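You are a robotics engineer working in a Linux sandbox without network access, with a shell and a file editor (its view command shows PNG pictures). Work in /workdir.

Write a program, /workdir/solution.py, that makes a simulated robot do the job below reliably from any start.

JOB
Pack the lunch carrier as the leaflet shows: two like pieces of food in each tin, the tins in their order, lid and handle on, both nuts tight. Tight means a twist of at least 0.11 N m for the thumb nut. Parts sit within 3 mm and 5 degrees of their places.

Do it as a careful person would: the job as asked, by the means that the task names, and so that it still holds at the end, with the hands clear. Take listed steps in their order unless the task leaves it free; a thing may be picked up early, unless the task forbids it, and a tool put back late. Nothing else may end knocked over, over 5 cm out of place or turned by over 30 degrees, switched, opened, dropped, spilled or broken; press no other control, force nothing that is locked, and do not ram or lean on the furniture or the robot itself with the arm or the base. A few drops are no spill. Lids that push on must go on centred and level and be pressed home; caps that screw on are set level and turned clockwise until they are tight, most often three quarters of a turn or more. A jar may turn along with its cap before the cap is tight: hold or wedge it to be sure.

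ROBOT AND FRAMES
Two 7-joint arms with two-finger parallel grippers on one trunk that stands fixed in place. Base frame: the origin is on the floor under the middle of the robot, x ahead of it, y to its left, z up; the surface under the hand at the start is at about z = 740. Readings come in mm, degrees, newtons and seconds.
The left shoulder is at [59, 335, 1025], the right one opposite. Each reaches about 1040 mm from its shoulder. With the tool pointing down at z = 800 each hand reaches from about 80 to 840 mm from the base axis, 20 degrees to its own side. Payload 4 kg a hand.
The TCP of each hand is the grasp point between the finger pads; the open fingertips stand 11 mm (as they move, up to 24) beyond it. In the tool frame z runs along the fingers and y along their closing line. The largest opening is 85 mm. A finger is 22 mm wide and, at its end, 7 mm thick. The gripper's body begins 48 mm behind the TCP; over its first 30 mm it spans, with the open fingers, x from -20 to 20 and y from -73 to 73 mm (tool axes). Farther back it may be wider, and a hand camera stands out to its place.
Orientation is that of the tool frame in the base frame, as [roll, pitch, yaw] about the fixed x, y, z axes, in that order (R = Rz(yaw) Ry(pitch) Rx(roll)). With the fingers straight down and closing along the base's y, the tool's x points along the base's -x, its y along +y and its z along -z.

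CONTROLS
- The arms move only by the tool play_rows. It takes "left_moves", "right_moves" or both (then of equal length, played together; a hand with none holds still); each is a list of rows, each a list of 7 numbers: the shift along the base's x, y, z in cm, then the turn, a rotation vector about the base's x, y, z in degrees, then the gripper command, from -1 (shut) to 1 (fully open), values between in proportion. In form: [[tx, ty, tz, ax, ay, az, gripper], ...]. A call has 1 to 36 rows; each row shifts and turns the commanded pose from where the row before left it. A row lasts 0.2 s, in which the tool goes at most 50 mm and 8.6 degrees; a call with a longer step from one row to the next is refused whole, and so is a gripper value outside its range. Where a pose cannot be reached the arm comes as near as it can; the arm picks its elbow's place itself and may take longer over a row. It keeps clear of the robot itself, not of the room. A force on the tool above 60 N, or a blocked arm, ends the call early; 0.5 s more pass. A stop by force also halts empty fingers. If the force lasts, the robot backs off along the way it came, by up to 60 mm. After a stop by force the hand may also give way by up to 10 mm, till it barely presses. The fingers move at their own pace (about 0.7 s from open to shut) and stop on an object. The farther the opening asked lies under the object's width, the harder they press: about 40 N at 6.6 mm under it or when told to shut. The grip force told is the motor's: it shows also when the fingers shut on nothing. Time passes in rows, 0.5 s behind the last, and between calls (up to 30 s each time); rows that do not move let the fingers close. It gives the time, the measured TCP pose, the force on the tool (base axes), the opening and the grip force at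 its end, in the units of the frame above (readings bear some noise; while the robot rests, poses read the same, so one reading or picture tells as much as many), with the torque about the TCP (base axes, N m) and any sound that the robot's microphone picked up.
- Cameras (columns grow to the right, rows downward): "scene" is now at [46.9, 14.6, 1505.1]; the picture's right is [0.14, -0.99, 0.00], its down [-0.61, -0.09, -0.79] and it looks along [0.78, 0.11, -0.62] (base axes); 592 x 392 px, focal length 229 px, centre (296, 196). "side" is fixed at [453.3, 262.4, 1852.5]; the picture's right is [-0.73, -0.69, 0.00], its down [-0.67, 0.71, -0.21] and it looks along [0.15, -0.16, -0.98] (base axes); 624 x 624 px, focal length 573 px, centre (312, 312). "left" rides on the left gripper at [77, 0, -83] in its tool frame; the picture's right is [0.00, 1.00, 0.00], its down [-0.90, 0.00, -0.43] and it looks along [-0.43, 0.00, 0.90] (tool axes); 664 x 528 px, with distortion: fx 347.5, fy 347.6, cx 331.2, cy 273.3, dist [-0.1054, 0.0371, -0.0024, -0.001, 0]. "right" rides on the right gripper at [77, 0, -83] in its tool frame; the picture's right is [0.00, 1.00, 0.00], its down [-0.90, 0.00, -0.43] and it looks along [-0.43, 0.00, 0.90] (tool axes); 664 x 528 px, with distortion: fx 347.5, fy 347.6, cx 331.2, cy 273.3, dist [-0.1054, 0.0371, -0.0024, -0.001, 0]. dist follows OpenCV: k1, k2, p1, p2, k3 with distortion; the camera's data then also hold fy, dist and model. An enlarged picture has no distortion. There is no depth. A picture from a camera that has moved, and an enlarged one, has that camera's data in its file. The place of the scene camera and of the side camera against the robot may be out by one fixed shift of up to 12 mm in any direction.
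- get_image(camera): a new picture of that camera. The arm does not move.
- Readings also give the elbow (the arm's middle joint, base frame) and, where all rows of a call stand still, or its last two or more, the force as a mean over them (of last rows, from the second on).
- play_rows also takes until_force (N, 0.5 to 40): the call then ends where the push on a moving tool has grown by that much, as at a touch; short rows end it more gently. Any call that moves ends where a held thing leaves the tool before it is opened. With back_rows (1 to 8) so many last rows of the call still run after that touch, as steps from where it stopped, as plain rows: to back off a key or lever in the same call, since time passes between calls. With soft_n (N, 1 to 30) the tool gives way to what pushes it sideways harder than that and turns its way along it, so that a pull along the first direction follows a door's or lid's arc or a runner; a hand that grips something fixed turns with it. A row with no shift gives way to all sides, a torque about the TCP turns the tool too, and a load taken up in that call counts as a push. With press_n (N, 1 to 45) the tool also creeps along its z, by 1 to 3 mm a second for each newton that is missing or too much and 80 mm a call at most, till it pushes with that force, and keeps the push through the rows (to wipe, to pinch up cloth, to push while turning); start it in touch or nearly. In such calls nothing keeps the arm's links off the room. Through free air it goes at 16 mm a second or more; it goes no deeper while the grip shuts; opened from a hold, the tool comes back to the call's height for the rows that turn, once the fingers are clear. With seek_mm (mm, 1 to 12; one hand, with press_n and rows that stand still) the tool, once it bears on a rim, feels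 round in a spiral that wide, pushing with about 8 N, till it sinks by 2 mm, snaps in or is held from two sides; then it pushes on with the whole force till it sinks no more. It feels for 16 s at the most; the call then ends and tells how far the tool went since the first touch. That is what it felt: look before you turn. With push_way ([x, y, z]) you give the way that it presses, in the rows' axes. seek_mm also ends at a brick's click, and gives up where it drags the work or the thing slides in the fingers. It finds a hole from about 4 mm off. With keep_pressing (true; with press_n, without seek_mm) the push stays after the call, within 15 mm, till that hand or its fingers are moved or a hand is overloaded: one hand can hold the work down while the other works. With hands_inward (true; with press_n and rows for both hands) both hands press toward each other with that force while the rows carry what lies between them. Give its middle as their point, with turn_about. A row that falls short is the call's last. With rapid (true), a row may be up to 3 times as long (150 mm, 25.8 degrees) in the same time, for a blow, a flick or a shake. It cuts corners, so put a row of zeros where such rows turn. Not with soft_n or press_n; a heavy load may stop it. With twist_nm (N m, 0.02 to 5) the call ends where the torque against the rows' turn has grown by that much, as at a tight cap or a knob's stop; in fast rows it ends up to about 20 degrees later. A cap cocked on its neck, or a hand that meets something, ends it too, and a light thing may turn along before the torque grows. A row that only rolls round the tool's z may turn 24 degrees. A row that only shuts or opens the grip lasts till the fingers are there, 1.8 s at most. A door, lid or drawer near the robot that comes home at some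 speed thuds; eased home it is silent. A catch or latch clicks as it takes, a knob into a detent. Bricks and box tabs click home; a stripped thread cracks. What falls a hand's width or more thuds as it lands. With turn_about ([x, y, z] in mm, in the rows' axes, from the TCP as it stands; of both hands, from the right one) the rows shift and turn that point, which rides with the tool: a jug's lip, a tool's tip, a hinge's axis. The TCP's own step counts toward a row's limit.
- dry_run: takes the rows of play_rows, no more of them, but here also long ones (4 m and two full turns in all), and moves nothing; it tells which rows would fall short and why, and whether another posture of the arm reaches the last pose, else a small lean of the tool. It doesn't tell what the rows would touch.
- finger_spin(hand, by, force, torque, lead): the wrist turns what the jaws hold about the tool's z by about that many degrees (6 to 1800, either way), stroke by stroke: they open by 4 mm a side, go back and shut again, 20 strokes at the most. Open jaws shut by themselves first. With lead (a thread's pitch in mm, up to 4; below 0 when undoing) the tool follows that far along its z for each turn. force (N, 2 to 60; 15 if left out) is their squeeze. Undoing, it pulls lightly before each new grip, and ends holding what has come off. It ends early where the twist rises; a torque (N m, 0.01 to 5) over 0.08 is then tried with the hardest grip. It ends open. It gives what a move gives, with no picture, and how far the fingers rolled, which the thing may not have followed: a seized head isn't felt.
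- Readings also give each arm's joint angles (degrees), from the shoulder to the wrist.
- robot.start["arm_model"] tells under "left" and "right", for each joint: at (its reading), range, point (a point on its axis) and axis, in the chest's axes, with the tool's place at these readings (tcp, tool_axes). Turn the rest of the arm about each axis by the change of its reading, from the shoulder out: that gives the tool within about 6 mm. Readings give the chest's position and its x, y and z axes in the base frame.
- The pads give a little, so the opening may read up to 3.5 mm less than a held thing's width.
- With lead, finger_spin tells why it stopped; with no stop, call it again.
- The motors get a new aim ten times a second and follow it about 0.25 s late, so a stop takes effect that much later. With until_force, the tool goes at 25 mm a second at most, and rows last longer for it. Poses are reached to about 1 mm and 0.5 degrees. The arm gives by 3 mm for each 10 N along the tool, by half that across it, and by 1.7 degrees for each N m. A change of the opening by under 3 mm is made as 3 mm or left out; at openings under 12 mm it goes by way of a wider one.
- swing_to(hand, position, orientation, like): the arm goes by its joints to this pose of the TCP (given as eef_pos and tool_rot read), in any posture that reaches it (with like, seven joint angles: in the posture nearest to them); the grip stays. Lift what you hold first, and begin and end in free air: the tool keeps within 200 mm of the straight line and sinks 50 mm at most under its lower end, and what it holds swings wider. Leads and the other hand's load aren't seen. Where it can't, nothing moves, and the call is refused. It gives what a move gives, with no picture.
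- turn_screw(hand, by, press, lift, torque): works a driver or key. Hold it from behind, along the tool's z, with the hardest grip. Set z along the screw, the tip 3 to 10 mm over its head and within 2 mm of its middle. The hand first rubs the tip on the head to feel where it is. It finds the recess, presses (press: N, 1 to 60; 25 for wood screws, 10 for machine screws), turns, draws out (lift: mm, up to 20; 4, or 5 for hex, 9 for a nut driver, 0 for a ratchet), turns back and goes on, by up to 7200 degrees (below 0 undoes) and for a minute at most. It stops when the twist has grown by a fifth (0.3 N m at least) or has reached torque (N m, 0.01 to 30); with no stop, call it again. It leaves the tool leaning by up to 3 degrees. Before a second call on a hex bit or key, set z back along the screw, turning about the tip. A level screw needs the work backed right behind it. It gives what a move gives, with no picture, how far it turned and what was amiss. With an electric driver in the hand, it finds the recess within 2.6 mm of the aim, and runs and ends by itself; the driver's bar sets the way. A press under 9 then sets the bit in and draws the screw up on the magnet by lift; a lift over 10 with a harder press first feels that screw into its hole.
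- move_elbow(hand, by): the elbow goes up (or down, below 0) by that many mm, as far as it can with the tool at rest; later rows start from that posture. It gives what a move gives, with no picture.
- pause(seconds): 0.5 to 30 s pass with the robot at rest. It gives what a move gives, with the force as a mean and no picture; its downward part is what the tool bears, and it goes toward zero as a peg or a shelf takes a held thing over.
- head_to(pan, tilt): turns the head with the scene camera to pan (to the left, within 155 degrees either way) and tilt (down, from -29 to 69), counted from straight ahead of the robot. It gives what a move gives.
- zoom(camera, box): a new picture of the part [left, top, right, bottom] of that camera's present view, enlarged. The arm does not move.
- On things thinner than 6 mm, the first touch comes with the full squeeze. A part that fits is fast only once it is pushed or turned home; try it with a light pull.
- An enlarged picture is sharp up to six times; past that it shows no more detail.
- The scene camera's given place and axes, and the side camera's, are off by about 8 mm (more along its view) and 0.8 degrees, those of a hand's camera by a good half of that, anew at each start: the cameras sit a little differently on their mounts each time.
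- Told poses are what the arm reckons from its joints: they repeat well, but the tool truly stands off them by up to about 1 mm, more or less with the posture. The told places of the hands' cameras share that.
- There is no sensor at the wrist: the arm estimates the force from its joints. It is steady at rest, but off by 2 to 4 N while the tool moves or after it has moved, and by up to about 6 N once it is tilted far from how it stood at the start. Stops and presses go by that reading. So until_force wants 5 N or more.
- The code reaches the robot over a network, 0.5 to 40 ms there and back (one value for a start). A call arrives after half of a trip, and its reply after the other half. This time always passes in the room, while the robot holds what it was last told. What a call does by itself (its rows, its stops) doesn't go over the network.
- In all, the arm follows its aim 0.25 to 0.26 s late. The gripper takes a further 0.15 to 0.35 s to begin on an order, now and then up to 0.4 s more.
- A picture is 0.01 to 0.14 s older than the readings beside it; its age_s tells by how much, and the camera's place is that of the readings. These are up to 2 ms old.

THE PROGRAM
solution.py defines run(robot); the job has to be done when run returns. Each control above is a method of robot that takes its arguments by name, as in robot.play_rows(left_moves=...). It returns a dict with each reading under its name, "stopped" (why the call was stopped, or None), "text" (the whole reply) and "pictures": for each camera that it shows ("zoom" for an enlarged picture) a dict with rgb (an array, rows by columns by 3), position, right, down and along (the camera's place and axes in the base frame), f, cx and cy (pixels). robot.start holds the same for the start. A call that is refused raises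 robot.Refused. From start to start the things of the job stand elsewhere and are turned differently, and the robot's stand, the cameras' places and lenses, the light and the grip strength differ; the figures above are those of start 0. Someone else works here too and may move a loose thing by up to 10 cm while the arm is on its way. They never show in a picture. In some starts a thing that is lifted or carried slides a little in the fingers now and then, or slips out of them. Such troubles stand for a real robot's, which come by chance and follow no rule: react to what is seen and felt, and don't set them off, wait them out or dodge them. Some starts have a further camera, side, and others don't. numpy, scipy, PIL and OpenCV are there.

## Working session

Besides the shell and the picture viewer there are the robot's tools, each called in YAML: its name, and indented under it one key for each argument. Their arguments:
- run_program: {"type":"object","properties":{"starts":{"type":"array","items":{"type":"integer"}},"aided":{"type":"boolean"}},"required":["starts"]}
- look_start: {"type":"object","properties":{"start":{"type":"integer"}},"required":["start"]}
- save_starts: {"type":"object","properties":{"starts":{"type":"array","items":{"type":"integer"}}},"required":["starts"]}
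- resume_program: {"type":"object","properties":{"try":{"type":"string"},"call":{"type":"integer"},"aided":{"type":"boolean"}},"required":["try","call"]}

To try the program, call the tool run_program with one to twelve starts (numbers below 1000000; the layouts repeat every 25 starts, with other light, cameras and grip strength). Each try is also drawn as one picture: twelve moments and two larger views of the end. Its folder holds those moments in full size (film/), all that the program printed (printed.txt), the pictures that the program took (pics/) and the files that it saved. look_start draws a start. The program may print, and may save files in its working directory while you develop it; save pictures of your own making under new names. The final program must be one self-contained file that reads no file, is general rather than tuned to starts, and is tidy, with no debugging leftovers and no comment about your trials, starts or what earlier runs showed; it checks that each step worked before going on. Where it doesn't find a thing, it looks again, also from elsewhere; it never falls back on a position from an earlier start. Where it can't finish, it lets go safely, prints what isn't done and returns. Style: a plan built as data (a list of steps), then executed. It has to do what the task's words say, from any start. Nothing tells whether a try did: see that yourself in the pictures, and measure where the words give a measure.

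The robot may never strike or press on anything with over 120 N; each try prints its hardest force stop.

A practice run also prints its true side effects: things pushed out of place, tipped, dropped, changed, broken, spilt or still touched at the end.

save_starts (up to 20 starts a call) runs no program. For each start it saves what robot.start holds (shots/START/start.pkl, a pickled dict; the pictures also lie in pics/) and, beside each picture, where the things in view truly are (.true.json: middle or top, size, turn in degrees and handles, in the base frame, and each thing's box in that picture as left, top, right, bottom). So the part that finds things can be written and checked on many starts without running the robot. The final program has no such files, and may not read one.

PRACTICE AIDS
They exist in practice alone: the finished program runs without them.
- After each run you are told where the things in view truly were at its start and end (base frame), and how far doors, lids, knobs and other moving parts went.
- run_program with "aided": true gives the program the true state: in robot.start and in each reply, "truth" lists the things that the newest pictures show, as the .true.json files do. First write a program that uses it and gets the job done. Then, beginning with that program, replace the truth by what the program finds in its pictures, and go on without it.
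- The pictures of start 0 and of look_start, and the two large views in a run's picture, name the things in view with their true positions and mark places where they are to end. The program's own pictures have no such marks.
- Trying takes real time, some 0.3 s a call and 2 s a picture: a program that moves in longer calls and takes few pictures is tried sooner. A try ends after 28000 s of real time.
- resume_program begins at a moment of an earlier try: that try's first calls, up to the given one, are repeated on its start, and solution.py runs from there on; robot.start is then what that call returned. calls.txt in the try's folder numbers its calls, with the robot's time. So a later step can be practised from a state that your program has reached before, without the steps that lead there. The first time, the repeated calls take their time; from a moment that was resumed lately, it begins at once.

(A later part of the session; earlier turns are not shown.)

```bash
cd /workdir; cat src/p0* src/p1* src/p4*
```

```text
"""Packs the three-tier lunch carrier as its leaflet shows.

The hand cameras are calibrated against the robot's own fingers and every part is found by
fitting a model of its edges to their pictures. The job is a list of steps (`PLAN`); each step
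looks before it acts, checks its result and is tried again if that is not right.
Lengths are in mm, angles in degrees and forces in N. A pose is a 4 x 4 matrix.
"""
from contextlib import suppress
from dataclasses import dataclass
from itertools import product
from typing import Callable

import cv2
import numpy as np
from numpy.linalg import inv, norm
from scipy.spatial import Delaunay, cKDTree
from scipy.spatial.transform import Rotation


class Trouble(Exception):
    """A step did not go as it should."""


# ---------------------------------------------------------------------------------- poses

def pose(position=(0, 0, 0), turn=(0, 0, 0)):
    """The pose, or array of poses, with this position and rotation vector."""
    position, turn = np.broadcast_arrays(np.asarray(position, float), np.asarray(turn, float))
    rotations = Rotation.from_rotvec(np.radians(turn).reshape(-1, 3)).as_matrix()
    result = np.zeros(position.shape[:-1] + (4, 4))
    result[..., :3, :3] = rotations.reshape(position.shape[:-1] + (3, 3))
    result[..., :3, 3] = position
    result[..., 3, 3] = 1
    return result


def spin(angles):
    """Turns about z."""
    return pose(turn=np.multiply.outer(angles, [0, 0, 1]))


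def grid(x=0, y=0, z=0, roll=0, pitch=0, yaw=0):
    """One pose for each combination of these shifts and turns."""
    steps = np.stack(np.meshgrid(x, y, z, roll, pitch, yaw), -1).reshape(-1, 6)
    return pose(steps[:, :3], steps[:, 3:])


def place_of(frame):
    return frame[..., :3, 3]


def turn_of(frame):
    return Rotation.from_matrix(frame[..., :3, :3]).as_rotvec(degrees=True)


def bearing(vector):
    return np.degrees(np.arctan2(vector[..., 1], vector[..., 0]))


def yaw_of(frame):
    return bearing(frame[..., :3, 0])


def slant_of(frame):
    """The angle between a frame's z and straight up."""
    return np.degrees(np.arccos(np.clip(frame[..., 2, 2], -1, 1)))


def tilt_of(frame):
    """The angle between a frame's z and straight up or down, whichever is nearer."""
    return 90 - np.abs(90 - slant_of(frame))


def wrap(angle, period=360):
    return (angle + period / 2) % period - period / 2


def apart(one, other):
    """The distance between two poses in the ground plan."""
    return norm((place_of(one) - place_of(other))[..., :2], axis=-1)


def carried(frame, points):
    """Points given in a frame, or in each of many frames, as seen from outside it."""
    return points @ frame[..., :3, :3].swapaxes(-1, -2) + frame[..., None, :3, 3]


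def raised(frame, height):
    return pose((0, 0, height)) @ frame


def turned(frame, turn, about=None):
    """The pose after a turn in base axes about a point, by default its own origin."""
    about = place_of(frame) if about is None else about
    return pose(about, turn) @ pose(-about) @ frame


def levelled(frame, height=None):
    """The pose set upright, and at this height if one is given."""
    x, y, z = place_of(frame)
    return pose((x, y, z if height is None else height), (0, 0, yaw_of(frame)))


def pointing(position, yaw, tilt=0):
    """A tool pose: fingers down, then tilted about their closing line toward the camera."""
    return pose(position) @ spin(yaw) @ pose(turn=(0, 180 + tilt, 0))


# ---------------------------------------------------------------------------------- arms

SHOULDERS = {"left": np.array([60, 330, 1025]), "right": np.array([60, -330, 1025])}
WRIST_TO_TCP = 309.5
ARM_TUCK, ARM_REACH = 300, 720  # how near to the shoulder the wrist may come, and how far it goes
TWIST_SPAN = 143
EASY_POSTURE = [0, 25, 0, 85, 0, 70, 0]
FULL_OPENING = 85
STILL = np.zeros(6)
TRAVEL_HEIGHT = TABLE + 260
NOMINAL_MOUNT = pose((77, 0, -82)) @ pose(turn=(0, -25.5, 0)) @ spin(90)


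def fingertip(gap):
    """How far the fingers reach beyond the TCP at this opening."""
    return 24.3 - 13.3 * (gap / FULL_OPENING) ** 2.3


def gripper_boxes(gap):
    """The hand as boxes (low corner, high corner) in the tool frame; the fingers come first."""
    face, tip = gap / 2, fingertip(gap)
    finger = np.array([[(-11, face, tip - 38), (11, face + 7.5, tip)],
                       [(-8, face + 7, tip - 32), (8, face + 14, tip - 7)],
                       [(-13, face, tip - 60), (13, face + 21, tip - 32)],
                       [(-19.5, face + 8, -55), (19.5, face + 32.5, tip - 42)]])
    body = [[(-20, -max(face + 31, 58), -80), (20, max(face + 31, 58), -48)],
            [(-42, -42, -330), (42, 42, -78)],
            [(55, -22, -110), (100, 22, -66)],
            [(-62, -45, -170), (80, 45, -98)]]
    return np.vstack([finger, np.sort(finger * (1, -1, 1), axis=1), body])


def box_corners(box):
    return np.stack(np.meshgrid(*box.T), -1).reshape(-1, 3)


def clearance(tools, gap, obstacles):
    """For each tool pose, the least distance from the hand to the balls (x, y, z, radius)."""
    points = carried(inv(tools), obstacles[:, :3])
    least = np.full(len(tools), np.inf)
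    for low, high in gripper_boxes(gap):
        outside = np.maximum(np.maximum(low - points, points - high), 0)
        least = np.minimum(least, np.min(norm(outside, axis=-1) - obstacles[:, 3], axis=-1))
    return least


def lean_and_yaw(tool):
    """A tool's orientation as a yaw about the vertical, followed by a lean away from it."""
    axis = np.cross((0, 0, -1), tool[..., :3, 2])
    lean = axis / (norm(axis, axis=-1, keepdims=True) + 1e-12) * tilt_of(tool)[..., None]
    return lean, bearing(-(pose(turn=-lean) @ tool)[..., :3, 0])


class Link:
    """The robot and its newest readings."""

    def __init__(self, robot):
        self.robot, self.readings = robot, robot.start

    def call(self, control, **arguments):
        try:
            reply = getattr(self.robot, control)(**arguments)
        except self.robot.Refused as refusal:
            raise Trouble(f"{control} was refused: {refusal}") from refusal
        if "left_eef_pos" in reply:
            self.readings = reply
        return reply


class Arm:
    """One arm with its gripper and camera."""

    def __init__(self, link, side):
        self.link, self.side = link, side
        self.shoulder = SHOULDERS[side]
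        self.mount = NOMINAL_MOUNT
        self.opening = FULL_OPENING
        self.is_parked = False
        self.load = None    # the thing that it holds
        self.grip = None    # the tool's pose in that thing's frame, as last measured
        self.anchor = None  # the same, as it was taken or after it last slid

    def reading(self, name):
        return self.link.readings[f"{self.side}_{name}"]

    @property
    def tool(self):
        turn = Rotation.from_euler("xyz", self.reading("tool_rot"), degrees=True)
        return pose(self.reading("eef_pos"), turn.as_rotvec(degrees=True))

    @property
    def gap(self):
        return self.reading("finger_gap")

    def is_at(self, tool):
        miss = inv(self.tool) @ tool
        return norm(place_of(miss)) < 5 and norm(turn_of(miss)) < 3

    def to_wrist(self, tools):
        return place_of(tools) - WRIST_TO_TCP * tools[..., :3, 2] - self.shoulder

    def overreach(self, tools):
        distance = norm(self.to_wrist(tools), axis=-1)
        return np.maximum(distance - ARM_REACH, ARM_TUCK - distance)

    def twist(self, tools):
        """The hand's yaw against the arm's own direction; the last joint bounds it."""
        return (lean_and_yaw(tools)[1] - bearing(self.to_wrist(tools))) % 360

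    def within_reach(self, tools):
        """The poses, moved level toward the shoulder or away from it as far as they have to be."""
        wrist = self.to_wrist(tools)
        near, far = (np.sqrt(np.maximum(reach ** 2 - wrist[..., 2] ** 2, 0))
                     / norm(wrist[..., :2], axis=-1) for reach in (ARM_TUCK, ARM_REACH))
        return pose((np.clip(1, near, far) - 1)[..., None] * wrist * (1, 1, 0)) @ tools

    def play(self, rows, **options):
        """Plays rows of (shift, turn) and tells why they were cut short, if they were."""
        grip = 2 * self.opening / FULL_OPENING - 1
        rows = [[*(float(mm) / 10 for mm in row[:3]), *map(float, row[3:]), grip] for row in rows]
        for first in range(0, len(rows), 36):
            reply = self.link.call("play_rows", **{f"{self.side}_moves": rows[first:first + 36]},
                                   **options)
            if reply["stopped"]:
                return reply["stopped"]
        return None

    def rows(self, targets, step, turn):
        """Rows along straight lines, turning the way round that the last joint allows."""
        rows = []
        for start, end in zip((self.tool, *targets), targets):
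            (lean, yaw), (end_lean, end_yaw) = lean_and_yaw(start), lean_and_yaw(end)
            swing = end_yaw - yaw
            swing += 360 * round((self.twist(end) - self.twist(start) - swing) / 360)
            shift = place_of(end) - place_of(start)
            count = int(max(norm(shift) / step, np.hypot(swing, norm(end_lean - lean)) / turn)) + 1
            share = np.linspace(0, 1, count + 1)
            path = pose(turn=lean + np.outer(share, end_lean - lean)) @ spin(yaw + swing * share)
            rows += [[*shift / count, *change] for change in turn_of(path[1:] @ inv(path[:-1]))]
        return rows

    def move(self, *targets, step=45, turn=7.5):
        """Goes through free air from pose to pose."""
        for poses in (targets, targets[-1:]):
            stopped = self.play([*self.rows(poses, step, turn), STILL])
            if stopped:
                raise Trouble(f"the {self.side} arm {stopped}")
            if self.is_at(targets[-1]):
                return
        raise Trouble(f"the {self.side} arm fell short")

    def ladder(self, tool, height):
        """Poses from this one up to a height, as straight as the arm's reach allows."""
        top = max(height - tool[2, 3], 0)
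        rises = [rise for rise in (45, 120) if rise < top - 20] + [top]
        return [self.within_reach(raised(tool, rise)) for rise in rises]

    def rise(self):
        if self.tool[2, 3] < TRAVEL_HEIGHT - 5:
            self.move(*self.ladder(self.tool, TRAVEL_HEIGHT))

    def travel(self, target, height=TRAVEL_HEIGHT):
        """Goes up, across at this height and down to a pose."""
        up, down = self.ladder(self.tool, height), self.ladder(target, height)[::-1]
        self.move(*up, up[-1], down[0], *down, target)

    def feel(self, *targets, force, step=4):
        """Goes slowly from pose to pose and tells whether it met something on the way."""
        return bool(self.play(self.rows(targets, step, 2), until_force=force))

    def set_jaws(self, opening):
        self.opening = opening
        self.play([STILL, STILL])

    def squeeze(self, opening):
        """Shuts the fingers to this opening and lets them settle; returns their mean force."""
        self.set_jaws(opening)
        forces = []
        for _ in range(3):
            self.play([STILL])
            forces.append(self.reading("finger_force"))
        return np.mean(forces)

    def swing(self, target):
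        """Goes to a pose by the joints, into the arm's easiest posture."""
        angles = Rotation.from_matrix(target[:3, :3]).as_euler("xyz", degrees=True)
        self.link.call("swing_to", hand=self.side, position=place_of(target).tolist(),
                       orientation=angles.tolist(), like=EASY_POSTURE)

    def snap(self):
        """A picture with its tool pose; the picture's axes tell that more finely."""
        picture = self.link.call("get_image", camera=self.side)["pictures"][self.side]
        axes = np.transpose([picture["right"], picture["down"], picture["along"]])
        turn = Rotation.from_matrix(axes @ NOMINAL_MOUNT[:3, :3].T).as_rotvec(degrees=True)
        return picture, pose(self.reading("eef_pos"), turn), self.gap

    def view(self, snapshot=None):
        picture, tool, gap = snapshot or self.snap()
        fingers = [carried(tool, box_corners(box)) for box in gripper_boxes(gap)[:-3]]
        return View(picture, tool @ self.mount, tool).cover(fingers)

    def calibrate(self, snapshots):
        """Finds how the camera sits on the hand from pictures of the open and shut fingers."""
        middle = [box_corners(np.array([(-25, -22, -45), (25, 22, 40)]))]
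        outside = [middle[0] + (0, 46 * side, 0) for side in SIDES]
        views = [View(picture, NOMINAL_MOUNT, None).cover(middle if gap > 40 else outside)
                 for picture, _, gap in snapshots]
        frame = best_of(pads_shape, views, grid(*[np.arange(-9, 9.1, 1.5)] * 3), 1.2)
        frame, quality = fit(pads_shape, views, frame, (9, 9, 9, 1, 1, 1), (1.5, 1, 0.7, 0.5, 0.5))
        if quality < 0.4:
            raise Trouble(f"the {self.side} camera does not show its fingers clearly")
        self.mount = inv(frame) @ NOMINAL_MOUNT
```

```bash
cd /workdir; cat src/p5*
```

```text
# ---------------------------------------------------------------------------------- parts

FIXED = 1e-3
SURE = 0.55
WORKSPACE = (400, 1000, -470, 800)


@dataclass(frozen=True)
class Jaws:
    """The openings with which a part is handled."""
    opening: float  # on the way in
    squeeze: float  # asked for to hold it
    width: float    # read while it is held
    release: float  # to let it go


@dataclass(frozen=True)
class Fall:
    """How a sort of part may lie after a fall, and how it is taken then."""
    shapes: dict    # for each turn about its x axis at which it may rest
    profile: list   # its half width along y and the height of that, from the base up
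    waist: float    # the height at which it is taken
    jaws: dict      # for each of its axes (0 for x, 2 for z) along which the fingers may close

    def depth(self, frames):
        """How far its lowest point is under its waist."""
        radii, heights = np.transpose(self.profile)
        up = frames[..., 2, 2, None]
        return np.max(radii * np.sqrt(np.abs(1 - up * up)) + (self.waist - heights) * up, axis=-1)

    def rest(self, tilt):
        """Its pose when it rests at this tilt with its waist over the origin."""
        turn = pose(turn=(tilt, 0, 0))
        return raised(turn, self.depth(turn)) @ pose((0, 0, -self.waist))


@dataclass(frozen=True, eq=False)
class Kind:
    """How a sort of part looks and how it is taken."""
    name: str
    shape: Callable
    solids: list                  # upright cylinders: x, y, radius, bottom, top
    ring: tuple                   # a circle to find it by: radius, height, distance from the middle
    probe: np.ndarray = None      # points whose colour tells it from other things
    looks_right: Callable = None  # of that colour's red, green and blue
    is_round: bool = False
    grips: np.ndarray = None      # tool poses in the part's frame
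    play: tuple = None            # how far it may lie off that grip, along and about its axes
    jaws: Jaws = None
    fall: Fall = None

    @property
    def symmetries(self):
        return spin(np.arange(0, 360, 15 if self.is_round else 180))

    @property
    def height(self):
        return max(top for *_, top in self.solids)

    @property
    def radius(self):
        return max(np.hypot(x, y) + radius for x, y, radius, *_ in self.solids)

    @property
    def standing(self):
        """How far a pose of it on a floor may be out; a small thing does not show its height."""
        return 5, 5, 1 if self.height > 28 else FIXED, FIXED, FIXED, FIXED if self.is_round else 5

    def headings(self, tilt):
        """The yaws that have to be tried for it when it rests at this tilt."""
        if not self.is_round:
            return np.arange(0, 360, 5)
        return np.arange(0, 360 if tilt % 180 else 1, 15)

    def slips(self, tool, grip):
        """The poses in which it may lie if it has slid or swung between the pads."""
        x, _, z, _, pitch, _ = self.play
        along = np.arange(-4, 5) * x
        swings = grid(z=np.arange(-4, 8) * z, pitch=np.arange(-6, 7) * pitch)
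        swings = (pose((0, 0, 12)) @ swings @ pose((0, 0, -12)))[:, None]
        if self is TIN:  # sliding along its round wall turns it
            return (tool @ swings @ inv(grip) @ spin(along)).reshape(-1, 4, 4)
        return (tool @ grid(along) @ swings @ inv(grip)).reshape(-1, 4, 4)


def grips_at(point, depth, tilts, yaws=(0,), rolls=(0,), rise=0):
    """Tool poses with this point `depth` beyond the TCP; `rise` is mm for each degree of tilt."""
    return np.array([raised(pointing(point, yaw, tilt), rise * abs(tilt))
                     @ pose(turn=(roll, 0, 0)) @ pose((0, 0, -depth))
                     for yaw, tilt, roll in product(yaws, tilts, rolls)])


def spot(height, radius):
    return arc((0, 0, height), radius, 16)[:, :3]


def food(name, profile, tilts, squeeze, width, greenness):
    """A kind of food; `greenness` is its range on a scale from brown over pale to leaf green."""
    def looks_right(red, green, blue):
        return greenness[0] < green / red - red / 900 < greenness[1] and blue < 0.97 * green

    shape, jaws = food_shape(profile), Jaws(56, squeeze, width, 50)
    return Kind(name, shape, [(0, 0, 21.5, 0, 16), (0, 0, 14, 0, profile[-1][1])],
                (21, 9, 0), spot(16, 10), looks_right, is_round=True,
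                grips=grips_at((0, 0, 3), 22, (0, 6, 12), rise=0.12),
                play=(FIXED, FIXED, 1, FIXED, FIXED, FIXED), jaws=jaws,
                fall=Fall(dict.fromkeys(tilts, shape), profile, 9, {0: jaws}))


TIN_EARS = [(x * side, 0, 10, EAR_UNDERSIDE, EAR_TOP) for x in (65, 75) for side in SIDES]
HANDLE_FEET = [(x * side, 0, 15, 0, HANDLE_FOOT) for x in (45, 60, 73) for side in SIDES]
FRAME_RODS = [(ROD_X * side, 0, *size) for side in SIDES
              for size in ((14, 0, FRAME_TOP), (3, 0, ROD_TOP))]
HANDLE_JAWS, NUT_JAWS = Jaws(50, 0, 18.7, 45), Jaws(42, 20, 24, 33)

FRAME = Kind("frame", frame_shape, [(0, 0, 63, 0, FRAME_TOP), *FRAME_RODS], (62.5, 6, 0),
             spot(FRAME_TOP, 40), lambda red, green, blue: blue > 0.55 * red)
TIN = Kind("tin", tin_shape, [(0, 0, TIN_RADIUS, 0, TIN_HEIGHT), *TIN_EARS], (57.1, 39, 0),
           grips=np.vstack([grips_at((0, 58.6 * side, 26), 10, (0, 8, 16, 24, -8, -16), (0, 180))
                            for side in SIDES]),
           play=(2, 1, 2, 2, 3, 2), jaws=Jaws(30, 0, 4.3, 20))
LID = Kind("lid", lid_shape, [(0, 0, 60, 0, LID_FACE), (0, 0, 11.2, LID_FACE, 29)],
           (60, LID_FACE, 0), spot(29, 5), lambda red, green, blue: red < 150, is_round=True,
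           grips=grips_at((0, 0, 21), 17, (0, 10, 20, 28, 35), rise=0.06),
           play=(2, 0.4, 2, 0.5, 3, FIXED), jaws=Jaws(50, 0, 22.3, 45))
HANDLE = Kind("handle", handle_shape, HANDLE_GRIP + HANDLE_FEET, (12.55, HANDLE_FOOT, ROD_X),
              grips=grips_at((0, 0, BAR_HEIGHT), 8, (0, 8, 16, 24, -8, -16), (0,),
                             (0, 8, 16, 24, -8, -16, -24)),
              play=(3, 1, 2, 2, 3, 1.5), jaws=HANDLE_JAWS,
              fall=Fall({0: handle_shape, 94: handle_side_shape}, [(14.85, 0), (10.7, 62)],
                        BAR_HEIGHT, {0: Jaws(85, 60, 72, 85), 2: HANDLE_JAWS}))
NUT = Kind("nut", nut_shape, [(0, 0, 12.5, 0, NUT_HEIGHT)], (NUT_RADIUS, NUT_HEIGHT, 0),
           spot(NUT_HEIGHT, 8), lambda red, green, blue: red > 80 and blue < green,
           is_round=True, grips=grips_at((0, 0, 10), 16.5, (22, 28, 35), rise=0.12),
           play=(1.5, 0.4, 1, FIXED, 1, FIXED), jaws=NUT_JAWS,
           fall=Fall({0: nut_shape, 90: nut_side_shape, 180: nut_base_shape},
                     [(7.5, 0), (11.7, NUT_COLLAR), (11.7, NUT_HEIGHT)], 10,
                     {0: NUT_JAWS, 2: Jaws(36, 12, 15.5, 30)}))
VINE_LEAF = food("vine leaf", [(12, 0), (19, 2), (21.1, 8), (21.1, 13), (19.8, 16.5), (12, 21)],
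                 (0, 30, 90), squeeze=39.7, width=39.7, greenness=(0.79, 2))
KIBBEH = food("kibbeh", [(19.5, 0), (21.1, 6), (20.6, 12), (17, 19.5), (7, 26)],
              (0, 30, 75, 105, 145, 180), squeeze=38, width=40.8, greenness=(0, 0.53))
BISCUIT = food("biscuit", [(20.2, 0), (20.9, 4.5), (20.2, 11), (16, 18), (6, 22)],
               (0, 30, 75, 105, 180), squeeze=39.6, width=42, greenness=(0.53, 0.79))
FOODS = (VINE_LEAF, KIBBEH, BISCUIT)
TIN_COLOURS = ("red", "yellow", "green")  # by the share of green in their enamel


def looks_like(kind, views, frame):
    return kind.probe is None or kind.looks_right(*colour_at(views, frame, kind.probe))


def showing(views, middle, radius):
    """The views that show a fair part of this circle."""
    return [view for view in views if view.shows(view.project(middle + spot(0, radius))).mean() > 0.3]


def locate(kind, views, region, height, count):
    """The agreement and pose of each thing of this kind that stands at this height."""
    radius, level, offset = kind.ring
    sightings = []
    for middle in find_outlines(views, region, height + level, arc(0, radius, 720))[:count]:
        near = showing(views, middle, radius)
        if not near or any(apart(pose(middle), other) < offset + 5 for _, other in sightings):
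            continue
        guess = pose(middle - (0, 0, level))
        if not kind.is_round:
            turns = guess @ spin(np.arange(0, 360 if offset else 180, 2)) @ pose((-offset, 0, 0))
            merits = [agreement(kind.shape, near, some, 1.5)
                      for some in np.split(turns, len(turns) // 15)]
            guess = turns[np.argmax(np.concatenate(merits))]
        frame, quality = fit(kind.shape, near, guess, kind.standing)
        if quality > SURE and looks_like(kind, near, frame):
            sightings.append((quality, frame))
    return sightings


def try_rest(kind, views, tilt, foot):
    """The merit and pose of a fallen thing that is taken to rest at this tilt near this point."""
    fall, yaws = kind.fall, kind.headings(tilt)
    shape = posed(fall.shapes[tilt], fall.rest(tilt))
    frames = (pose(foot) @ spin(yaws))[:, None] @ grid(*[np.arange(-5, 6, 2.5)] * 2)
    merits = [agreement(shape, views, some, 1.2) for some in frames]
    frame, quality = fit(shape, views, frames.reshape(-1, 4, 4)[np.argmax(merits)],
                         (4, 4, FIXED, FIXED, FIXED, 10 if len(yaws) > 1 else FIXED))
    if not kind.is_round:  # a long thing may lean on another
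        frame, quality = fit(shape, views, frame, (4, 4, 4, 6, 6, 4), (4, *COARSE))
        return quality - 0.1, frame @ fall.rest(tilt)
    afloat, _ = fit(shape, views, frame, (4, 4, 4, FIXED, FIXED, FIXED), FINE)
    quality -= min(0.02 * (afloat[2, 3] - frame[2, 3]) ** 2, 0.15) + 0.04 * (tilt % 180 > 0)
    frame = frame @ fall.rest(tilt)
    return quality * kind.looks_right(*colour_at(views, frame, spot(fall.waist, 6))), frame


def ranked(sightings):
    """The poses of these (merit, pose) pairs, the best first."""
    return [frame for _, frame in sorted(sightings, key=lambda sighting: -sighting[0])]


def enamel_green(views, frame):
    """The share of green against red in a tin's outer wall."""
    colours = []
    for view in views:
        eye, wall = view.eye(frame), arc((0, 0, 22), 60, 60)
        sight = (eye - wall[:, :3]) / norm(eye - wall[:, :3], axis=1, keepdims=True)
        facing = np.sum(sight * wall[:, 6:9], axis=1) > 0.25
        if facing.any():
            colours += list(view.colours(carried(frame, wall[facing, :3])))
    red, green, _ = np.median(colours, axis=0) + 1 if colours else (np.nan,) * 3
    return green / red


def platter_outline(views):
    """Points round the rim of the largest blue thing on the table, or None."""
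    points = ground_plan(WORKSPACE, TABLE + PLATTER_RIM - 2, 3)
    votes = 0
    for view in views:
        pixels = view.project(points)
        red, _, blue = np.moveaxis(sample(view.rgb, pixels).astype(int), -1, 0)
        votes = votes + view.shows(pixels) * np.where(blue > 1.1 * red + 5, 1, -1)
    count, labels, sizes, _ = cv2.connectedComponentsWithStats(np.uint8(votes > 0))
    if count < 2:
        return None
    blue = points[labels == 1 + np.argmax(sizes[1:, cv2.CC_STAT_AREA])]
    corners = cv2.boxPoints(cv2.minAreaRect(np.float32(blue[:, :2])))
    rim = np.vstack([np.linspace(a, b, 30) for a, b in zip(corners, np.roll(corners, 1, 0))])
    return np.c_[rim, np.full(len(rim), TABLE + PLATTER_RIM)]


def is_within(outline, points):
    """Whether the points lie inside the outline's convex hull in the ground plan."""
    return Delaunay(outline[:, :2]).find_simplex(points[..., :2]) >= 0


@dataclass(eq=False)
class Thing:
    name: str
    kind: Kind
    frame: np.ndarray = None
    is_lost: bool = False
    placings: int = 0  # how often it has been let go on the carrier
    wound: float = 0   # how far a nut has been turned on its rod

    def balls(self):
        """Its upper outlines and thin rods as balls (x, y, z, radius)."""
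        balls = []
        for x, y, radius, bottom, top in self.kind.solids:
            if radius < 4:
                balls += [(x, y, z, radius) for z in np.arange(top - 2, bottom, -7)]
            else:
                outline = arc((x, y, top), radius, int(0.6 * radius) + 4)
                balls += [(*point, 0) for point in outline[:, :3]]
        balls = np.array(balls)
        return np.c_[carried(self.frame, balls[:, :3]), balls[:, 3]]

    def hulls(self):
        return [carried(self.frame, np.vstack([spot(z, radius * 1.03) + (x, y, 0) for z in levels]))
                for x, y, radius, *levels in self.kind.solids]

    def covers(self, frame):
        """Whether it stands where this pose is."""
        x, y, z = place_of(inv(self.frame) @ frame)
        return -30 < z < 3 and any(np.hypot(x - cx, y - cy) < radius
                                   for cx, cy, radius, *_ in self.kind.solids)


class Bench:
    """What is known of the things on the table and of what is packed."""

    def __init__(self):
        self.carrier = Thing("frame", FRAME)
        self.parts = [*[Thing(f"{colour} tin", TIN) for colour in TIN_COLOURS],
                      *[Thing(kind.name, kind) for kind in (LID, HANDLE, NUT, NUT, *FOODS, *FOODS)]]
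        self.seats = {}  # for each packed part, its pose on the carrier
        self.platter = None
        self.extent = None  # points on all that stood on the table at first

    @property
    def loose(self):
        return [thing for thing in self.parts if thing not in self.seats]

    def packed(self, *kinds):
        return [thing for thing in self.seats if thing.kind in kinds]

    def others(self, but=()):
        return [thing for thing in (self.carrier, *self.parts)
                if thing not in but and thing.frame is not None and not thing.is_lost]

    def obstacles(self, but=()):
        return np.vstack([np.c_[self.platter, np.zeros(len(self.platter))],
                          *[thing.balls() for thing in self.others(but)]])

    def top(self):
        """The height of the carrier with all that is packed."""
        return max(thing.frame[2, 3] + thing.kind.height for thing in (self.carrier, *self.seats))

    def floor_under(self, frame):
        """The height at which a loose thing rests here."""
        for top in self.packed(TIN, LID)[-1:]:
            if apart(frame, top.frame) < TIN_RADIUS - 5:
                return top.frame[2, 3] + (TIN_FLOOR if top.kind is TIN else LID_FACE)
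        return TABLE + PLATTER_FLOOR * is_within(self.platter, place_of(frame))

    def floors(self):
        """The heights at which loose things may rest, from the highest down."""
        return sorted({TABLE, TABLE + PLATTER_FLOOR, self.floor_under(self.carrier.frame)})[::-1]

    def note(self, thing, frame):
        """Notes where a thing is; the carrier's ends keep their names and its contents follow."""
        if thing is self.carrier and thing.frame is not None:
            frame = frame @ spin(180 * (abs(wrap(yaw_of(frame) - yaw_of(thing.frame))) > 90))
            for part, seat in self.seats.items():
                part.frame = frame @ seat
        thing.frame, thing.is_lost = frame, False

    def search(self, things, views, region, count):
        """The poses of what looks like these like things and is not known as something else."""
        kind = self.carrier_kind() if things == [self.carrier] else things[0].kind
        known = [thing for thing in self.others(things) if kind.name != "carrier"
                 or thing not in self.seats]
        floors = self.floors() if kind in (NUT, *FOODS) else [TABLE]
        return ranked((quality, frame) for floor in floors
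                      for quality, frame in locate(kind, views, region, floor, count)
                      if (len(floors) == 1 or self.floor_under(frame) == floor)
                      and not any(thing.covers(frame) for thing in known))

    def rummage(self, thing, views, region):
        """The poses in which a thing may lie after a fall, the likeliest first."""
        kind, others, sightings = thing.kind, self.others([thing]), []
        for floor in self.floors():
            if floor == TABLE + PLATTER_FLOOR:
                for view, other in product(views, others):
                    view.cover(other.hulls())
            for tilt, shape in kind.fall.shapes.items():
                edges = posed(shape, kind.fall.rest(tilt))(np.array([0, 0, 400]))
                level = np.median(edges[:, 2])
                places = find_outlines(views, region, floor + level, edges, kind.headings(tilt), 3)
                feet = [foot for foot in places[:60] - (0, 0, level)
                        if self.floor_under(pose(foot)) == floor
                        and showing(views, foot + (0, 0, level), kind.radius)
                        and not any(other.covers(pose(foot)) for other in others)]
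                sightings += [try_rest(kind, showing(views, foot + (0, 0, level), kind.radius),
                                       tilt, foot) for foot in feet[:4]]
        return ranked((merit - 0.0004 * apart(frame, thing.frame), frame)
                      for merit, frame in sightings if merit > 0.42)

    def take_stock(self, views):
        """Finds all that stands loose in pictures of the whole table; tells what it misses."""
        self.platter = platter_outline(views)
        if self.platter is None:
            return ["platter"]
        missing = []
        standing = self.loose + [self.carrier] * (not self.seats)
        for kind, count in ((FRAME, 5), (TIN, 6), (LID, 6), (HANDLE, 30), (NUT, 14),
                            *[(food, 12) for food in FOODS]):
            things = [thing for thing in standing if thing.kind is kind]
            frames = self.search(things, views, WORKSPACE, count)[:len(things)] if things else []
            if kind is TIN:
                greens = [enamel_green(views, frame) for frame in frames]
                frames = [frames[k] for k in np.argsort(greens) if np.isfinite(greens[k])]
            if len(frames) == len(things):
                for thing, frame in zip(things, frames):
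                    self.note(thing, frame)
            elif kind is FRAME:
                return [kind.name]
            else:
                missing.append(kind.name)
        self.extent = self.obstacles()
        return missing

    def confirm(self, thing, views):
        """Measures a thing where it should be; tells whether it is there."""
        kind = self.carrier_kind() if thing is self.carrier else thing.kind
        frame, quality = settle(kind.shape, views, thing.frame, kind.standing)
        if quality > SURE:
            self.note(thing, frame)
            return True
        return False

    def follow(self, thing, views, span=140):
        """Finds a thing where it should be or where it has been moved; tells whether it could."""
        if not thing.is_lost and self.confirm(thing, views):
            return True
        x, y, _ = place_of(thing.frame)
        region = np.r_[np.clip((x - span, x + span), *WORKSPACE[:2]),
                       np.clip((y - span, y + span), *WORKSPACE[2:])]
        frames = (self.rummage(thing, views, region) if thing.is_lost and thing.kind.fall
                  else self.search([thing], views, region, 12 + span // 30))
        if frames:
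            self.note(thing, frames[0])
        return bool(frames)

    def carrier_kind(self):
        """How the carrier looks from above with what is packed so far."""
        layers = self.packed(TIN, LID)
        if not layers:
            return FRAME
        shown = layers[-1:] + self.packed(HANDLE)
        levels = [self.seats[thing][2, 3] for thing in shown]
        stack = [(0, 0, TIN_RADIUS, 0, levels[0] + shown[0].kind.ring[1])]
        tall = [(x, y, radius, self.seats[thing][2, 3] + bottom, self.seats[thing][2, 3] + top)
                for thing in self.packed(HANDLE) for x, y, radius, bottom, top in HANDLE_GRIP]
        nuts = [(*self.seats[nut][:2, 3], 12.5, stack[0][4], self.seats[nut][2, 3] + NUT_HEIGHT)
                for nut in self.packed(NUT)]

        def shape(eye):
            top, *handle = (posed(thing.kind.shape, self.seats[thing])(eye) for thing in shown)
            rods = self.rods_shape(eye)
            if shown[-1].kind is LID:
                rods = np.vstack([rods, posed(ears_shape, self.seats[layers[-2]])(eye)])
            rods = unhidden(rods, eye, stack)
            return unhidden(np.vstack([unhidden(np.vstack([top, rods]), eye, tall), *handle]),
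                            eye, nuts)

        radius, level, _ = shown[0].kind.ring
        return Kind("carrier", shape, FRAME.solids, (radius, levels[0] + level, 0))

    def rods_shape(self, eye):
        """The rods above all that is threaded on them."""
        levels = [self.seats[thing][2, 3] + (EAR_TOP if thing.kind is TIN else HANDLE_FOOT)
                  for thing in self.packed(TIN, HANDLE)]
        return np.vstack([rod_shape(eye, side, max([60, *levels]) + 2) for side in SIDES])
```

```bash
cd /workdir; cat src/p6*; cat src/dev_trace.py; cat dev/lg.sh
```

```text
# ---------------------------------------------------------------------------------- planning

TIN_LEANS = grid(roll=(0, -5, 5, -10, 10, -14, 14))
FOOD_LEANS = np.array([raised(pose(turn=turn), -0.35 * norm(turn)) for turn in
                       [(0, 0, 0), *spot(0, 5)[::2], *spot(0, 10)]])
TURNING_TILTS = (-45, -35, -25, -12, 0, 15, 30, 45, 55, 62, 70)


def leaning(tools, leans, depth):
    """Each tool pose with each lean about the point that lies `depth` beyond its TCP."""
    pivot = pose((0, 0, depth))
    return (tools[:, None] @ pivot @ leans @ inv(pivot)).reshape(-1, 4, 4)


def strain(arm, tools, gap, obstacles, rise):
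    """How awkward it is to come down to each tool pose, straight over the last `rise` mm.

    It is infinite where the arm does not reach or the hand would touch something.
    """
    over = np.maximum(arm.overreach(tools), arm.overreach(raised(tools, rise)))
    twist = np.abs(arm.twist(tools) - 180)
    able = (over < 0) & (twist < TWIST_SPAN)
    room = np.zeros(len(tools))
    if able.any():
        near = obstacles[norm(obstacles[:, :2] - place_of(tools)[:, :2].mean(0), axis=1) < 330]
        near = np.vstack([near, (0, 0, 0, 0)])
        room[able] = np.min([clearance(arm.within_reach(raised(tools[able], height)), gap, near)
                             for height in (0, 60, 120)], axis=0)
    backward = np.maximum(-tools[:, 2, 0], 0)
    cost = (0.1 * np.maximum(over + 30, 0) + 0.1 * np.maximum(twist - 100, 0) + 0.005 * twist
            + 0.8 * np.maximum(12 - room, 0) + 0.2 * tilt_of(tools) + 20 * backward)
    return np.where(able & (room > 1), cost, np.inf)


def way_in(arm, bench, thing, grip):
    """The cost and tool pose of the best way to take a thing with this grip."""
    kind, but, penalty = thing.kind, [thing], 0
    tools = levelled(thing.frame) @ kind.symmetries @ grip
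    if kind is TIN:
        tools = leaning(tools, TIN_LEANS, 10)
        lift = place_of(tools @ inv(grip))[:, 2] - thing.frame[2, 3]
        penalty = np.where(lift > -0.1, 0.8 * lift, np.inf)
    elif kind in FOODS and bench.floor_under(thing.frame) > TABLE + PLATTER_FLOOR:
        along_divider = spin(yaw_of(bench.carrier.frame) + np.array([90, 270]))
        tools, but = pose(place_of(thing.frame)) @ along_divider @ grip, [thing, *bench.seats]
    costs = penalty + strain(arm, tools, kind.jaws.opening, bench.obstacles(but), 45)
    return costs.min(), tools[np.argmin(costs)]


def way_down(arm, bench, thing, grip, goal):
    """The cost and tool pose of the best way to set a thing that is held so at its goal."""
    kind, but, rise = thing.kind, [thing], 40
    if kind in FOODS:
        tools = leaning(goal @ spin([90, 270]) @ grip, FOOD_LEANS, 24)
        but = [thing, *bench.seats]
    else:
        tools = goal @ kind.symmetries @ grip
    if kind is TIN:
        rise = TABLE + ROD_TOP - goal[2, 3]
    costs = strain(arm, tools, kind.jaws.release, bench.obstacles(but), rise)
    return costs.min(), tools[np.argmin(costs)]


def choose_grasp(arms, bench, thing, goal):
    """The cost, arm, grip and tool pose that suit both taking the thing and setting it down."""
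    options = []
    for arm, grip in product(arms, thing.kind.grips):
        cost, tool = way_in(arm, bench, thing, grip)
        if np.isfinite(cost):
            cost += way_down(arm, bench, thing, grip, goal)[0] + 2 * arm.is_parked
        options.append((cost, arm, grip, tool))
    return min(options, key=lambda option: option[0])


def slide_path(start, end, count):
    """Level poses from one carrier pose to another, or to each of many, the short way round."""
    share = np.linspace(0, 1, count).reshape(-1, *[1] * (end.ndim - 2))
    turn = wrap(yaw_of(end) - yaw_of(start), 180)
    places = place_of(start) + share[..., None] * (place_of(end) - place_of(start)) * (1, 1, 0)
    return pose(places) @ spin(yaw_of(start) + share * turn)


def room_for(kind, frames, points):
    """For each pose of a part, its distance from the nearest of these points in the ground plan."""
    plan = np.array(kind.solids)[:, :3]
    middles = carried(frames, plan * (1, 1, 0))[..., :2]
    return np.min(cKDTree(points[:, :2]).query(middles)[0] - plan[:, 2], axis=-1)


def is_in_the_way(nuts, start, spots):
    """Whether each nut would be swept by the carrier's slide or crowded by it afterward."""
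    path = slide_path(start, spots, 12)
    return np.array([(room_for(FRAME, path, place_of(nut)[None]).min(axis=0) < 32)
                     | (room_for(FRAME, spots, place_of(nut)[None]) < 60) for nut in nuts])


def work_spot(bench, turner, helper):
    """Where the carrier is best packed: both arms reach it, and `turner` can turn both nuts."""
    here = levelled(bench.carrier.frame)
    places = ground_plan((450, 800, -100, 480), here[2, 3], 12).reshape(-1, 3)
    across = bearing(places - turner.shoulder) + 90
    spots = np.vstack([here[None], *[pose(places) @ spin(across + more) for more in (-8, 0, 8)]])
    nuts = [thing for thing in bench.loose if thing.kind is NUT]
    fixed = bench.obstacles(but=[bench.carrier, *bench.seats, *nuts])
    path = slide_path(here, spots, 12)
    room = room_for(FRAME, path, fixed)
    over = np.max([turner.overreach(pointing(place_of(spots @ pose((ROD_X * side, 0, 215))), 0))
                   for side in SIDES], axis=0)
    skew = np.abs(wrap(yaw_of(spots) - bearing(place_of(spots) - turner.shoulder) - 90, 180))
    stretch = norm((place_of(spots) - helper.shoulder)[:, :2], axis=1)
    on_table = is_within(bench.extent, carried(spots, spot(0, 63))).all(axis=1)
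    cost = (0.03 * apart(spots, here) + 0.3 * skew + 0.3 * np.maximum(over + 25, 0)
            + 0.25 * np.maximum(stretch - 690, 0) + 0.5 * np.maximum(50 - room[-1], 0)
            + 0.7 * np.maximum(25 - room.min(axis=0), 0) + 5 * (np.arange(len(spots)) > 0)
            + 3 * is_in_the_way([nut.frame for nut in nuts], here, spots).sum(axis=0))
    able = (over < 0) & (skew < 18) & on_table & (room.min(axis=0) >= min(8, room[0, 0] - 1))
    if not able.any():
        raise Trouble("there is no free place for the carrier within reach")
    return spots[np.argmin(np.where(able, cost, np.inf))]


def free_places(bench, thing):
    """The poses at which a thing can stand on the table with room for a hand."""
    kind, obstacles = thing.kind, bench.obstacles(but=[thing])
    places = ground_plan(WORKSPACE, TABLE, 15).reshape(-1, 3)
    places = pose(places[(cKDTree(obstacles[:, :2]).query(places[:, :2])[0] > 65)
                         & is_within(bench.extent, places[:, None] + spot(0, 30)).all(axis=1)
                         & ~is_within(bench.platter, places)])
    places = (places[:, None] @ spin([0] if kind.is_round else range(0, 180, 15))).reshape(-1, 4, 4)
    places = places[room_for(kind, places, obstacles) > 12]
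    if not len(places):
        raise Trouble(f"there is no free place for the {thing.name}")
    return places


def handy_places(bench, thing, arm):
    """The free places for a thing, those that are handiest for this arm first."""
    places = free_places(bench, thing)
    return places[np.argsort(apart(places, pose(arm.shoulder * (1, 0.6, 1) + (480, 0, 0))))]


def place_aside(bench, nut, spot_for_carrier, turner):
    """A free place for a nut that is in the carrier's way."""
    places = free_places(bench, nut)
    over = turner.overreach(pointing(place_of(raised(places, 80)), 0))
    cost = (apart(places, nut.frame) + 3 * np.maximum(over + 20, 0)
            + 3 * np.maximum(170 - apart(places, spot_for_carrier), 0)
            + 1000 * is_in_the_way(places, bench.carrier.frame, spot_for_carrier))
    return places[np.argmin(cost)]


def headroom(tools, jaws):
    """For each tool pose, the height under which the hand does not reach."""
    corners = np.vstack([box_corners(box) for gap in (jaws.opening, jaws.width)
                         for box in gripper_boxes(gap)])
    return carried(tools, corners)[..., 2].min(axis=-1) - 1.5


def ways_to_lift(arm, bench, thing, axis):
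    """The cost and tool pose of each way to take a fallen thing along this axis of it."""
    fall, floor = thing.kind.fall, bench.floor_under(thing.frame)
    jaws, line = fall.jaws[axis], thing.frame[:3, axis]
    waist = place_of(thing.frame @ pose((0, 0, fall.waist)))
    tilts, yaws, but = TURNING_TILTS, bearing(line) + np.array([90, 270]), [thing]
    if floor > TABLE + PLATTER_FLOOR and thing.kind in FOODS:
        tilts, yaws = [0], yaw_of(bench.carrier.frame) + np.array([90, 270])
        but = [thing, *bench.seats]
    elif thing.kind.is_round and axis == 0:
        yaws = yaws[0] + np.arange(0, 360, 15)
    for tilt in tilts:
        tools = grips_at(waist, fingertip(jaws.width) - 7, [tilt], yaws)
        lift = max(floor - headroom(tools[0], jaws), 0)
        tools = raised(tools, lift)
        along = np.abs(tools[:, :3, 1] @ thing.frame[:3, 2])
        skew = 90 * (along if axis == 0 else np.sqrt(np.abs(1 - along ** 2)))
        costs = strain(arm, tools, jaws.opening, bench.obstacles(but), 40) + skew + lift
        yield from ((cost, tool) for cost, tool, amiss in zip(costs, tools, skew)
                    if np.isfinite(cost) and amiss < 36 and lift < 10)


def ways_to_drop(arm, bench, thing, jaws):
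    """For each tilt of the hand, the cost and tool pose of the best way to put a thing down."""
    places = handy_places(bench, thing, arm)
    places = places[np.unique(np.geomspace(1, len(places), 60).astype(int)) - 1]
    places = (places[:, None] @ thing.kind.symmetries[::1 + thing.kind.is_round]).reshape(-1, 4, 4)
    distance = 0.03 * apart(places, places[0])
    for tilt in TURNING_TILTS:
        tools = places @ grips_at((0, 0, thing.kind.fall.waist), fingertip(jaws.width) - 7,
                                  [tilt], [90])
        tools = raised(tools, max(TABLE - headroom(tools[0], jaws), 0))
        costs = distance + strain(arm, tools, jaws.opening, bench.obstacles([thing]), 40)
        yield costs.min(), tools[np.argmin(costs)]


def choose_turn(arms, bench, thing, dice):
    """The arm, jaws and tool poses to take a fallen thing and leave it as upright as can be."""
    fall, options = thing.kind.fall, []
    for arm, (axis, jaws) in product(arms, fall.jaws.items()):
        for (cost, pick), (more, put) in product(ways_to_lift(arm, bench, thing, axis),
                                                 ways_to_drop(arm, bench, thing, jaws)):
            rest = put @ inv(pick) @ thing.frame
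            bottom = (rest @ pose((0, 0, fall.waist)))[2, 3] - fall.depth(rest)
            drop = max(bottom - headroom(put, jaws), 0)
            cost += more + max(slant_of(rest) - 6, 0) + 2 * drop + dice.uniform(0, 6)
            cost += 0 if thing.kind.is_round else 300 * abs(rest[2, 0])
            options.append((cost, arm, jaws, pick, raised(put, TABLE + drop - bottom)))
    cost, *choice = min(options, key=lambda option: option[0], default=[np.inf])
    if not np.isfinite(cost):
        raise Trouble(f"no hand can turn the {thing.name} up")
    return choice


def slide_tools(arm, bench, tool, target):
    """The tool poses that draw the carrier toward its target, as far as the arm can go."""
    path = slide_path(bench.carrier.frame, target, 25)
    tools = path @ inv(path[0]) @ tool
    others = bench.obstacles(but=[bench.carrier, *bench.seats])
    able = ((arm.overreach(raised(tools, 45)) < 0) & (np.abs(arm.twist(tools) - 180) < TWIST_SPAN)
            & (clearance(tools, TIN.jaws.release, others) > 5))
    return tools[:np.argmin(np.append(able, False))]


def choose_slide(arms, bench, tin, target):
    """The cost, arm, grip and tool pose for drawing the carrier along by a tin's wall."""
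    options = []
    for arm, grip in product(arms, TIN.grips):
        tool = levelled(tin.frame) @ grip
        count = len(slide_tools(arm, bench, tool, target))
        cost = strain(arm, tool[None], TIN.jaws.opening, bench.obstacles(but=[tin]), 45)[0]
        cost += 1.6 * (25 - count) + 2 * arm.is_parked
        options.append((cost if count > 1 else np.inf, arm, grip, tool))
    return min(options, key=lambda option: option[0])


def overlook(arm, tool, point, height):
    """The hand turned as `tool`, at this height, with the point well in its camera's view."""
    sight, offset = tool[:3, :3] @ (-0.3, 0, 1), tool[:3, :3] @ place_of(NOMINAL_MOUNT)
    eye = point + sight * (height + offset[2] - point[2]) / sight[2]
    return arm.within_reach(pose(eye - offset - place_of(tool)) @ tool)


def vantage(arm, view, tool, needed, wanted, enough):
    """A pose level with `tool` from which a share of these points shows past what `view` covers."""
    tools = arm.within_reach(grid(*[np.arange(-135, 136, 15)] * 2) @ tool)
    merit = -0.0012 * apart(tools, tool)
    for points, weight in ((needed, 1), (wanted, 0.5)):
        margins = np.vstack([points + shift for shift in spot(0, 8)[::4]])
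        shown = view.shows(view.project(carried(view.tool @ inv(tools), margins)))
        merit += weight * np.minimum(shown.mean(axis=1), enough)
    return tools[np.argmax(merit)]
_fit=fit; _run=run; _R=[None]; _P=[None]
_NAMES={'tin_shape':' tin','frame_shape':'frame','lid_shape':'lid','handle_shape':'handle','nut_shape':'nut','shape':'frame','rods_shape':'frame','near_rod':'frame'}
import sys as _sys
def _s(T): return f'{np.round(place_of(T),1)} y{yaw_of(T):.1f} t{tilt_of(T):.1f}'
def fit(shape,views,guess,spread,*a):
    f,q=_fit(shape,views,guess,spread,*a); who=_sys._getframe(1).f_code.co_name
    k=1
    while who in('confirm','settle','sits'): k+=1; who=_sys._getframe(k).f_code.co_name
    if who not in('locate','calibrate','try_rest'):
        nm=_NAMES.get(shape.__name__); d=inv(guess)@f
        ts=[t for n,l in _R[0].truth.items() for t in l if (nm in n if nm else any(w in n for w in('vine','kibbeh','biscuit')))]
        tr=''
        if ts:
            h=lambda t:(t['foot_top_z'][1]-t['foot_top_z'][0])/2
            t=min(ts,key=lambda t:norm(np.array(t['centre'])-carried(f,np.array([[0,0,h(t)]]))[0]))
            e=carried(f,np.array([[0,0,h(t) if t['tilt']<3 else {' tin':20,'handle':31,'lid':14.5,'nut':8}.get(nm,11)]]))[0]-t['centre']
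            tr=f"| err {e} yaw {wrap(yaw_of(f)-t['yaw'],180):.1f} ttilt {t['tilt']}"
        _log(f'     {who} {shape.__name__[:6]} v{len(views)} q{q:.2f} {_s(f)} d{place_of(d)}{turn_of(d)}',tr)
    return f,q
_ranked=ranked; _ct=choose_turn
def _near(name,p):
    key={'nut':'thumb nut'}.get(name,name); ts=[t for n,l in _R[0].truth.items() for t in l if key in n]
    t=min(ts,key=lambda t:norm(p-t['centre']),default=None)
    return t and (t['centre'],t['tilt'])
def ranked(s):
    s=list(s); fr=_sys._getframe(1)
    if fr.f_code.co_name=='rummage':
        th=fr.f_locals['thing']; s.sort(key=lambda x:-x[0]); c=lambda f:carried(f,np.array([[0,0,th.kind.height/2]]))[0]
        _log('XX  rummage',th.name,f'#{_R[0].n}',[(round(float(q),2),*c(f).round().astype(int).tolist(),round(slant_of(f))) for q,f in s[:3]],'true',_near(th.name,c(s[0][1] if s else th.frame)))
    return _ranked(s)
def choose_turn(arms,b,th,d):
    arm,jaws,pick,put=_ct(arms,b,th,d); sg=lambda T:round(tilt_of(T)*np.sign(T[2,0]))
    _log(f'XX  turn #{_R[0].n} {arm.side[0]} w{jaws.width} {sg(pick)} tw{arm.twist(pick)-180:.0f} -> {sg(put)} tw{arm.twist(put)-180:.0f} {place_of(put).round()} left {slant_of(put@inv(pick)@th.frame):.0f}')
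    return arm,jaws,pick,put
def print(*a): _b.print(*a); _log('!!',*a)
def _step(step):
    def act(p,*a):
        _P[0]=p; _log(f'== {step.title} #{_R[0].n} t{_R[0].t} cpu{_time.process_time():.0f}'); return step.action(p,*a)
    return Step(step.title,act,step.arguments)
PLAN=[_step(s) for s in PLAN][:_LAST]
def run(robot):
    _R[0]=robot if isinstance(robot,_Rec) else _Rec(robot)
    try: _run(_R[0])
    except Exception: _log(_tb.format_exc()); _b.print(_tb.format_exc()[-600:])
    _log(f'== end #{_R[0].n} t{_R[0].t} cpu{_time.process_time():.0f}')
#!/bin/bash
# lg.sh run from-pattern [lines]
sed -n "/$2/,\$p" /workdir/runs/$1/log.txt | grep -v '^     follow.*| err \[ *-\?[0-2]\.[0-9]* *-\?[0-2]\.[0-9]* *-\?[0-3]\.' | sed -E 's/\["?.?stopped in row ([0-9]+) \([a-z]+ hand\): (the force on the tool changed|the held thing left)[^]]*\]/STOP\1 \2/; s/\{.until_force.: ([0-9]+)\}/uf\1/; s/ Tz [-0-9.]+//; s/ j7 [-0-9.]+//; s/ +/ /g; s/-0\.([] ])/0\1/g; s/ 0\. / 0 /g' | cut -c1-170 | head -${3:-40}
```

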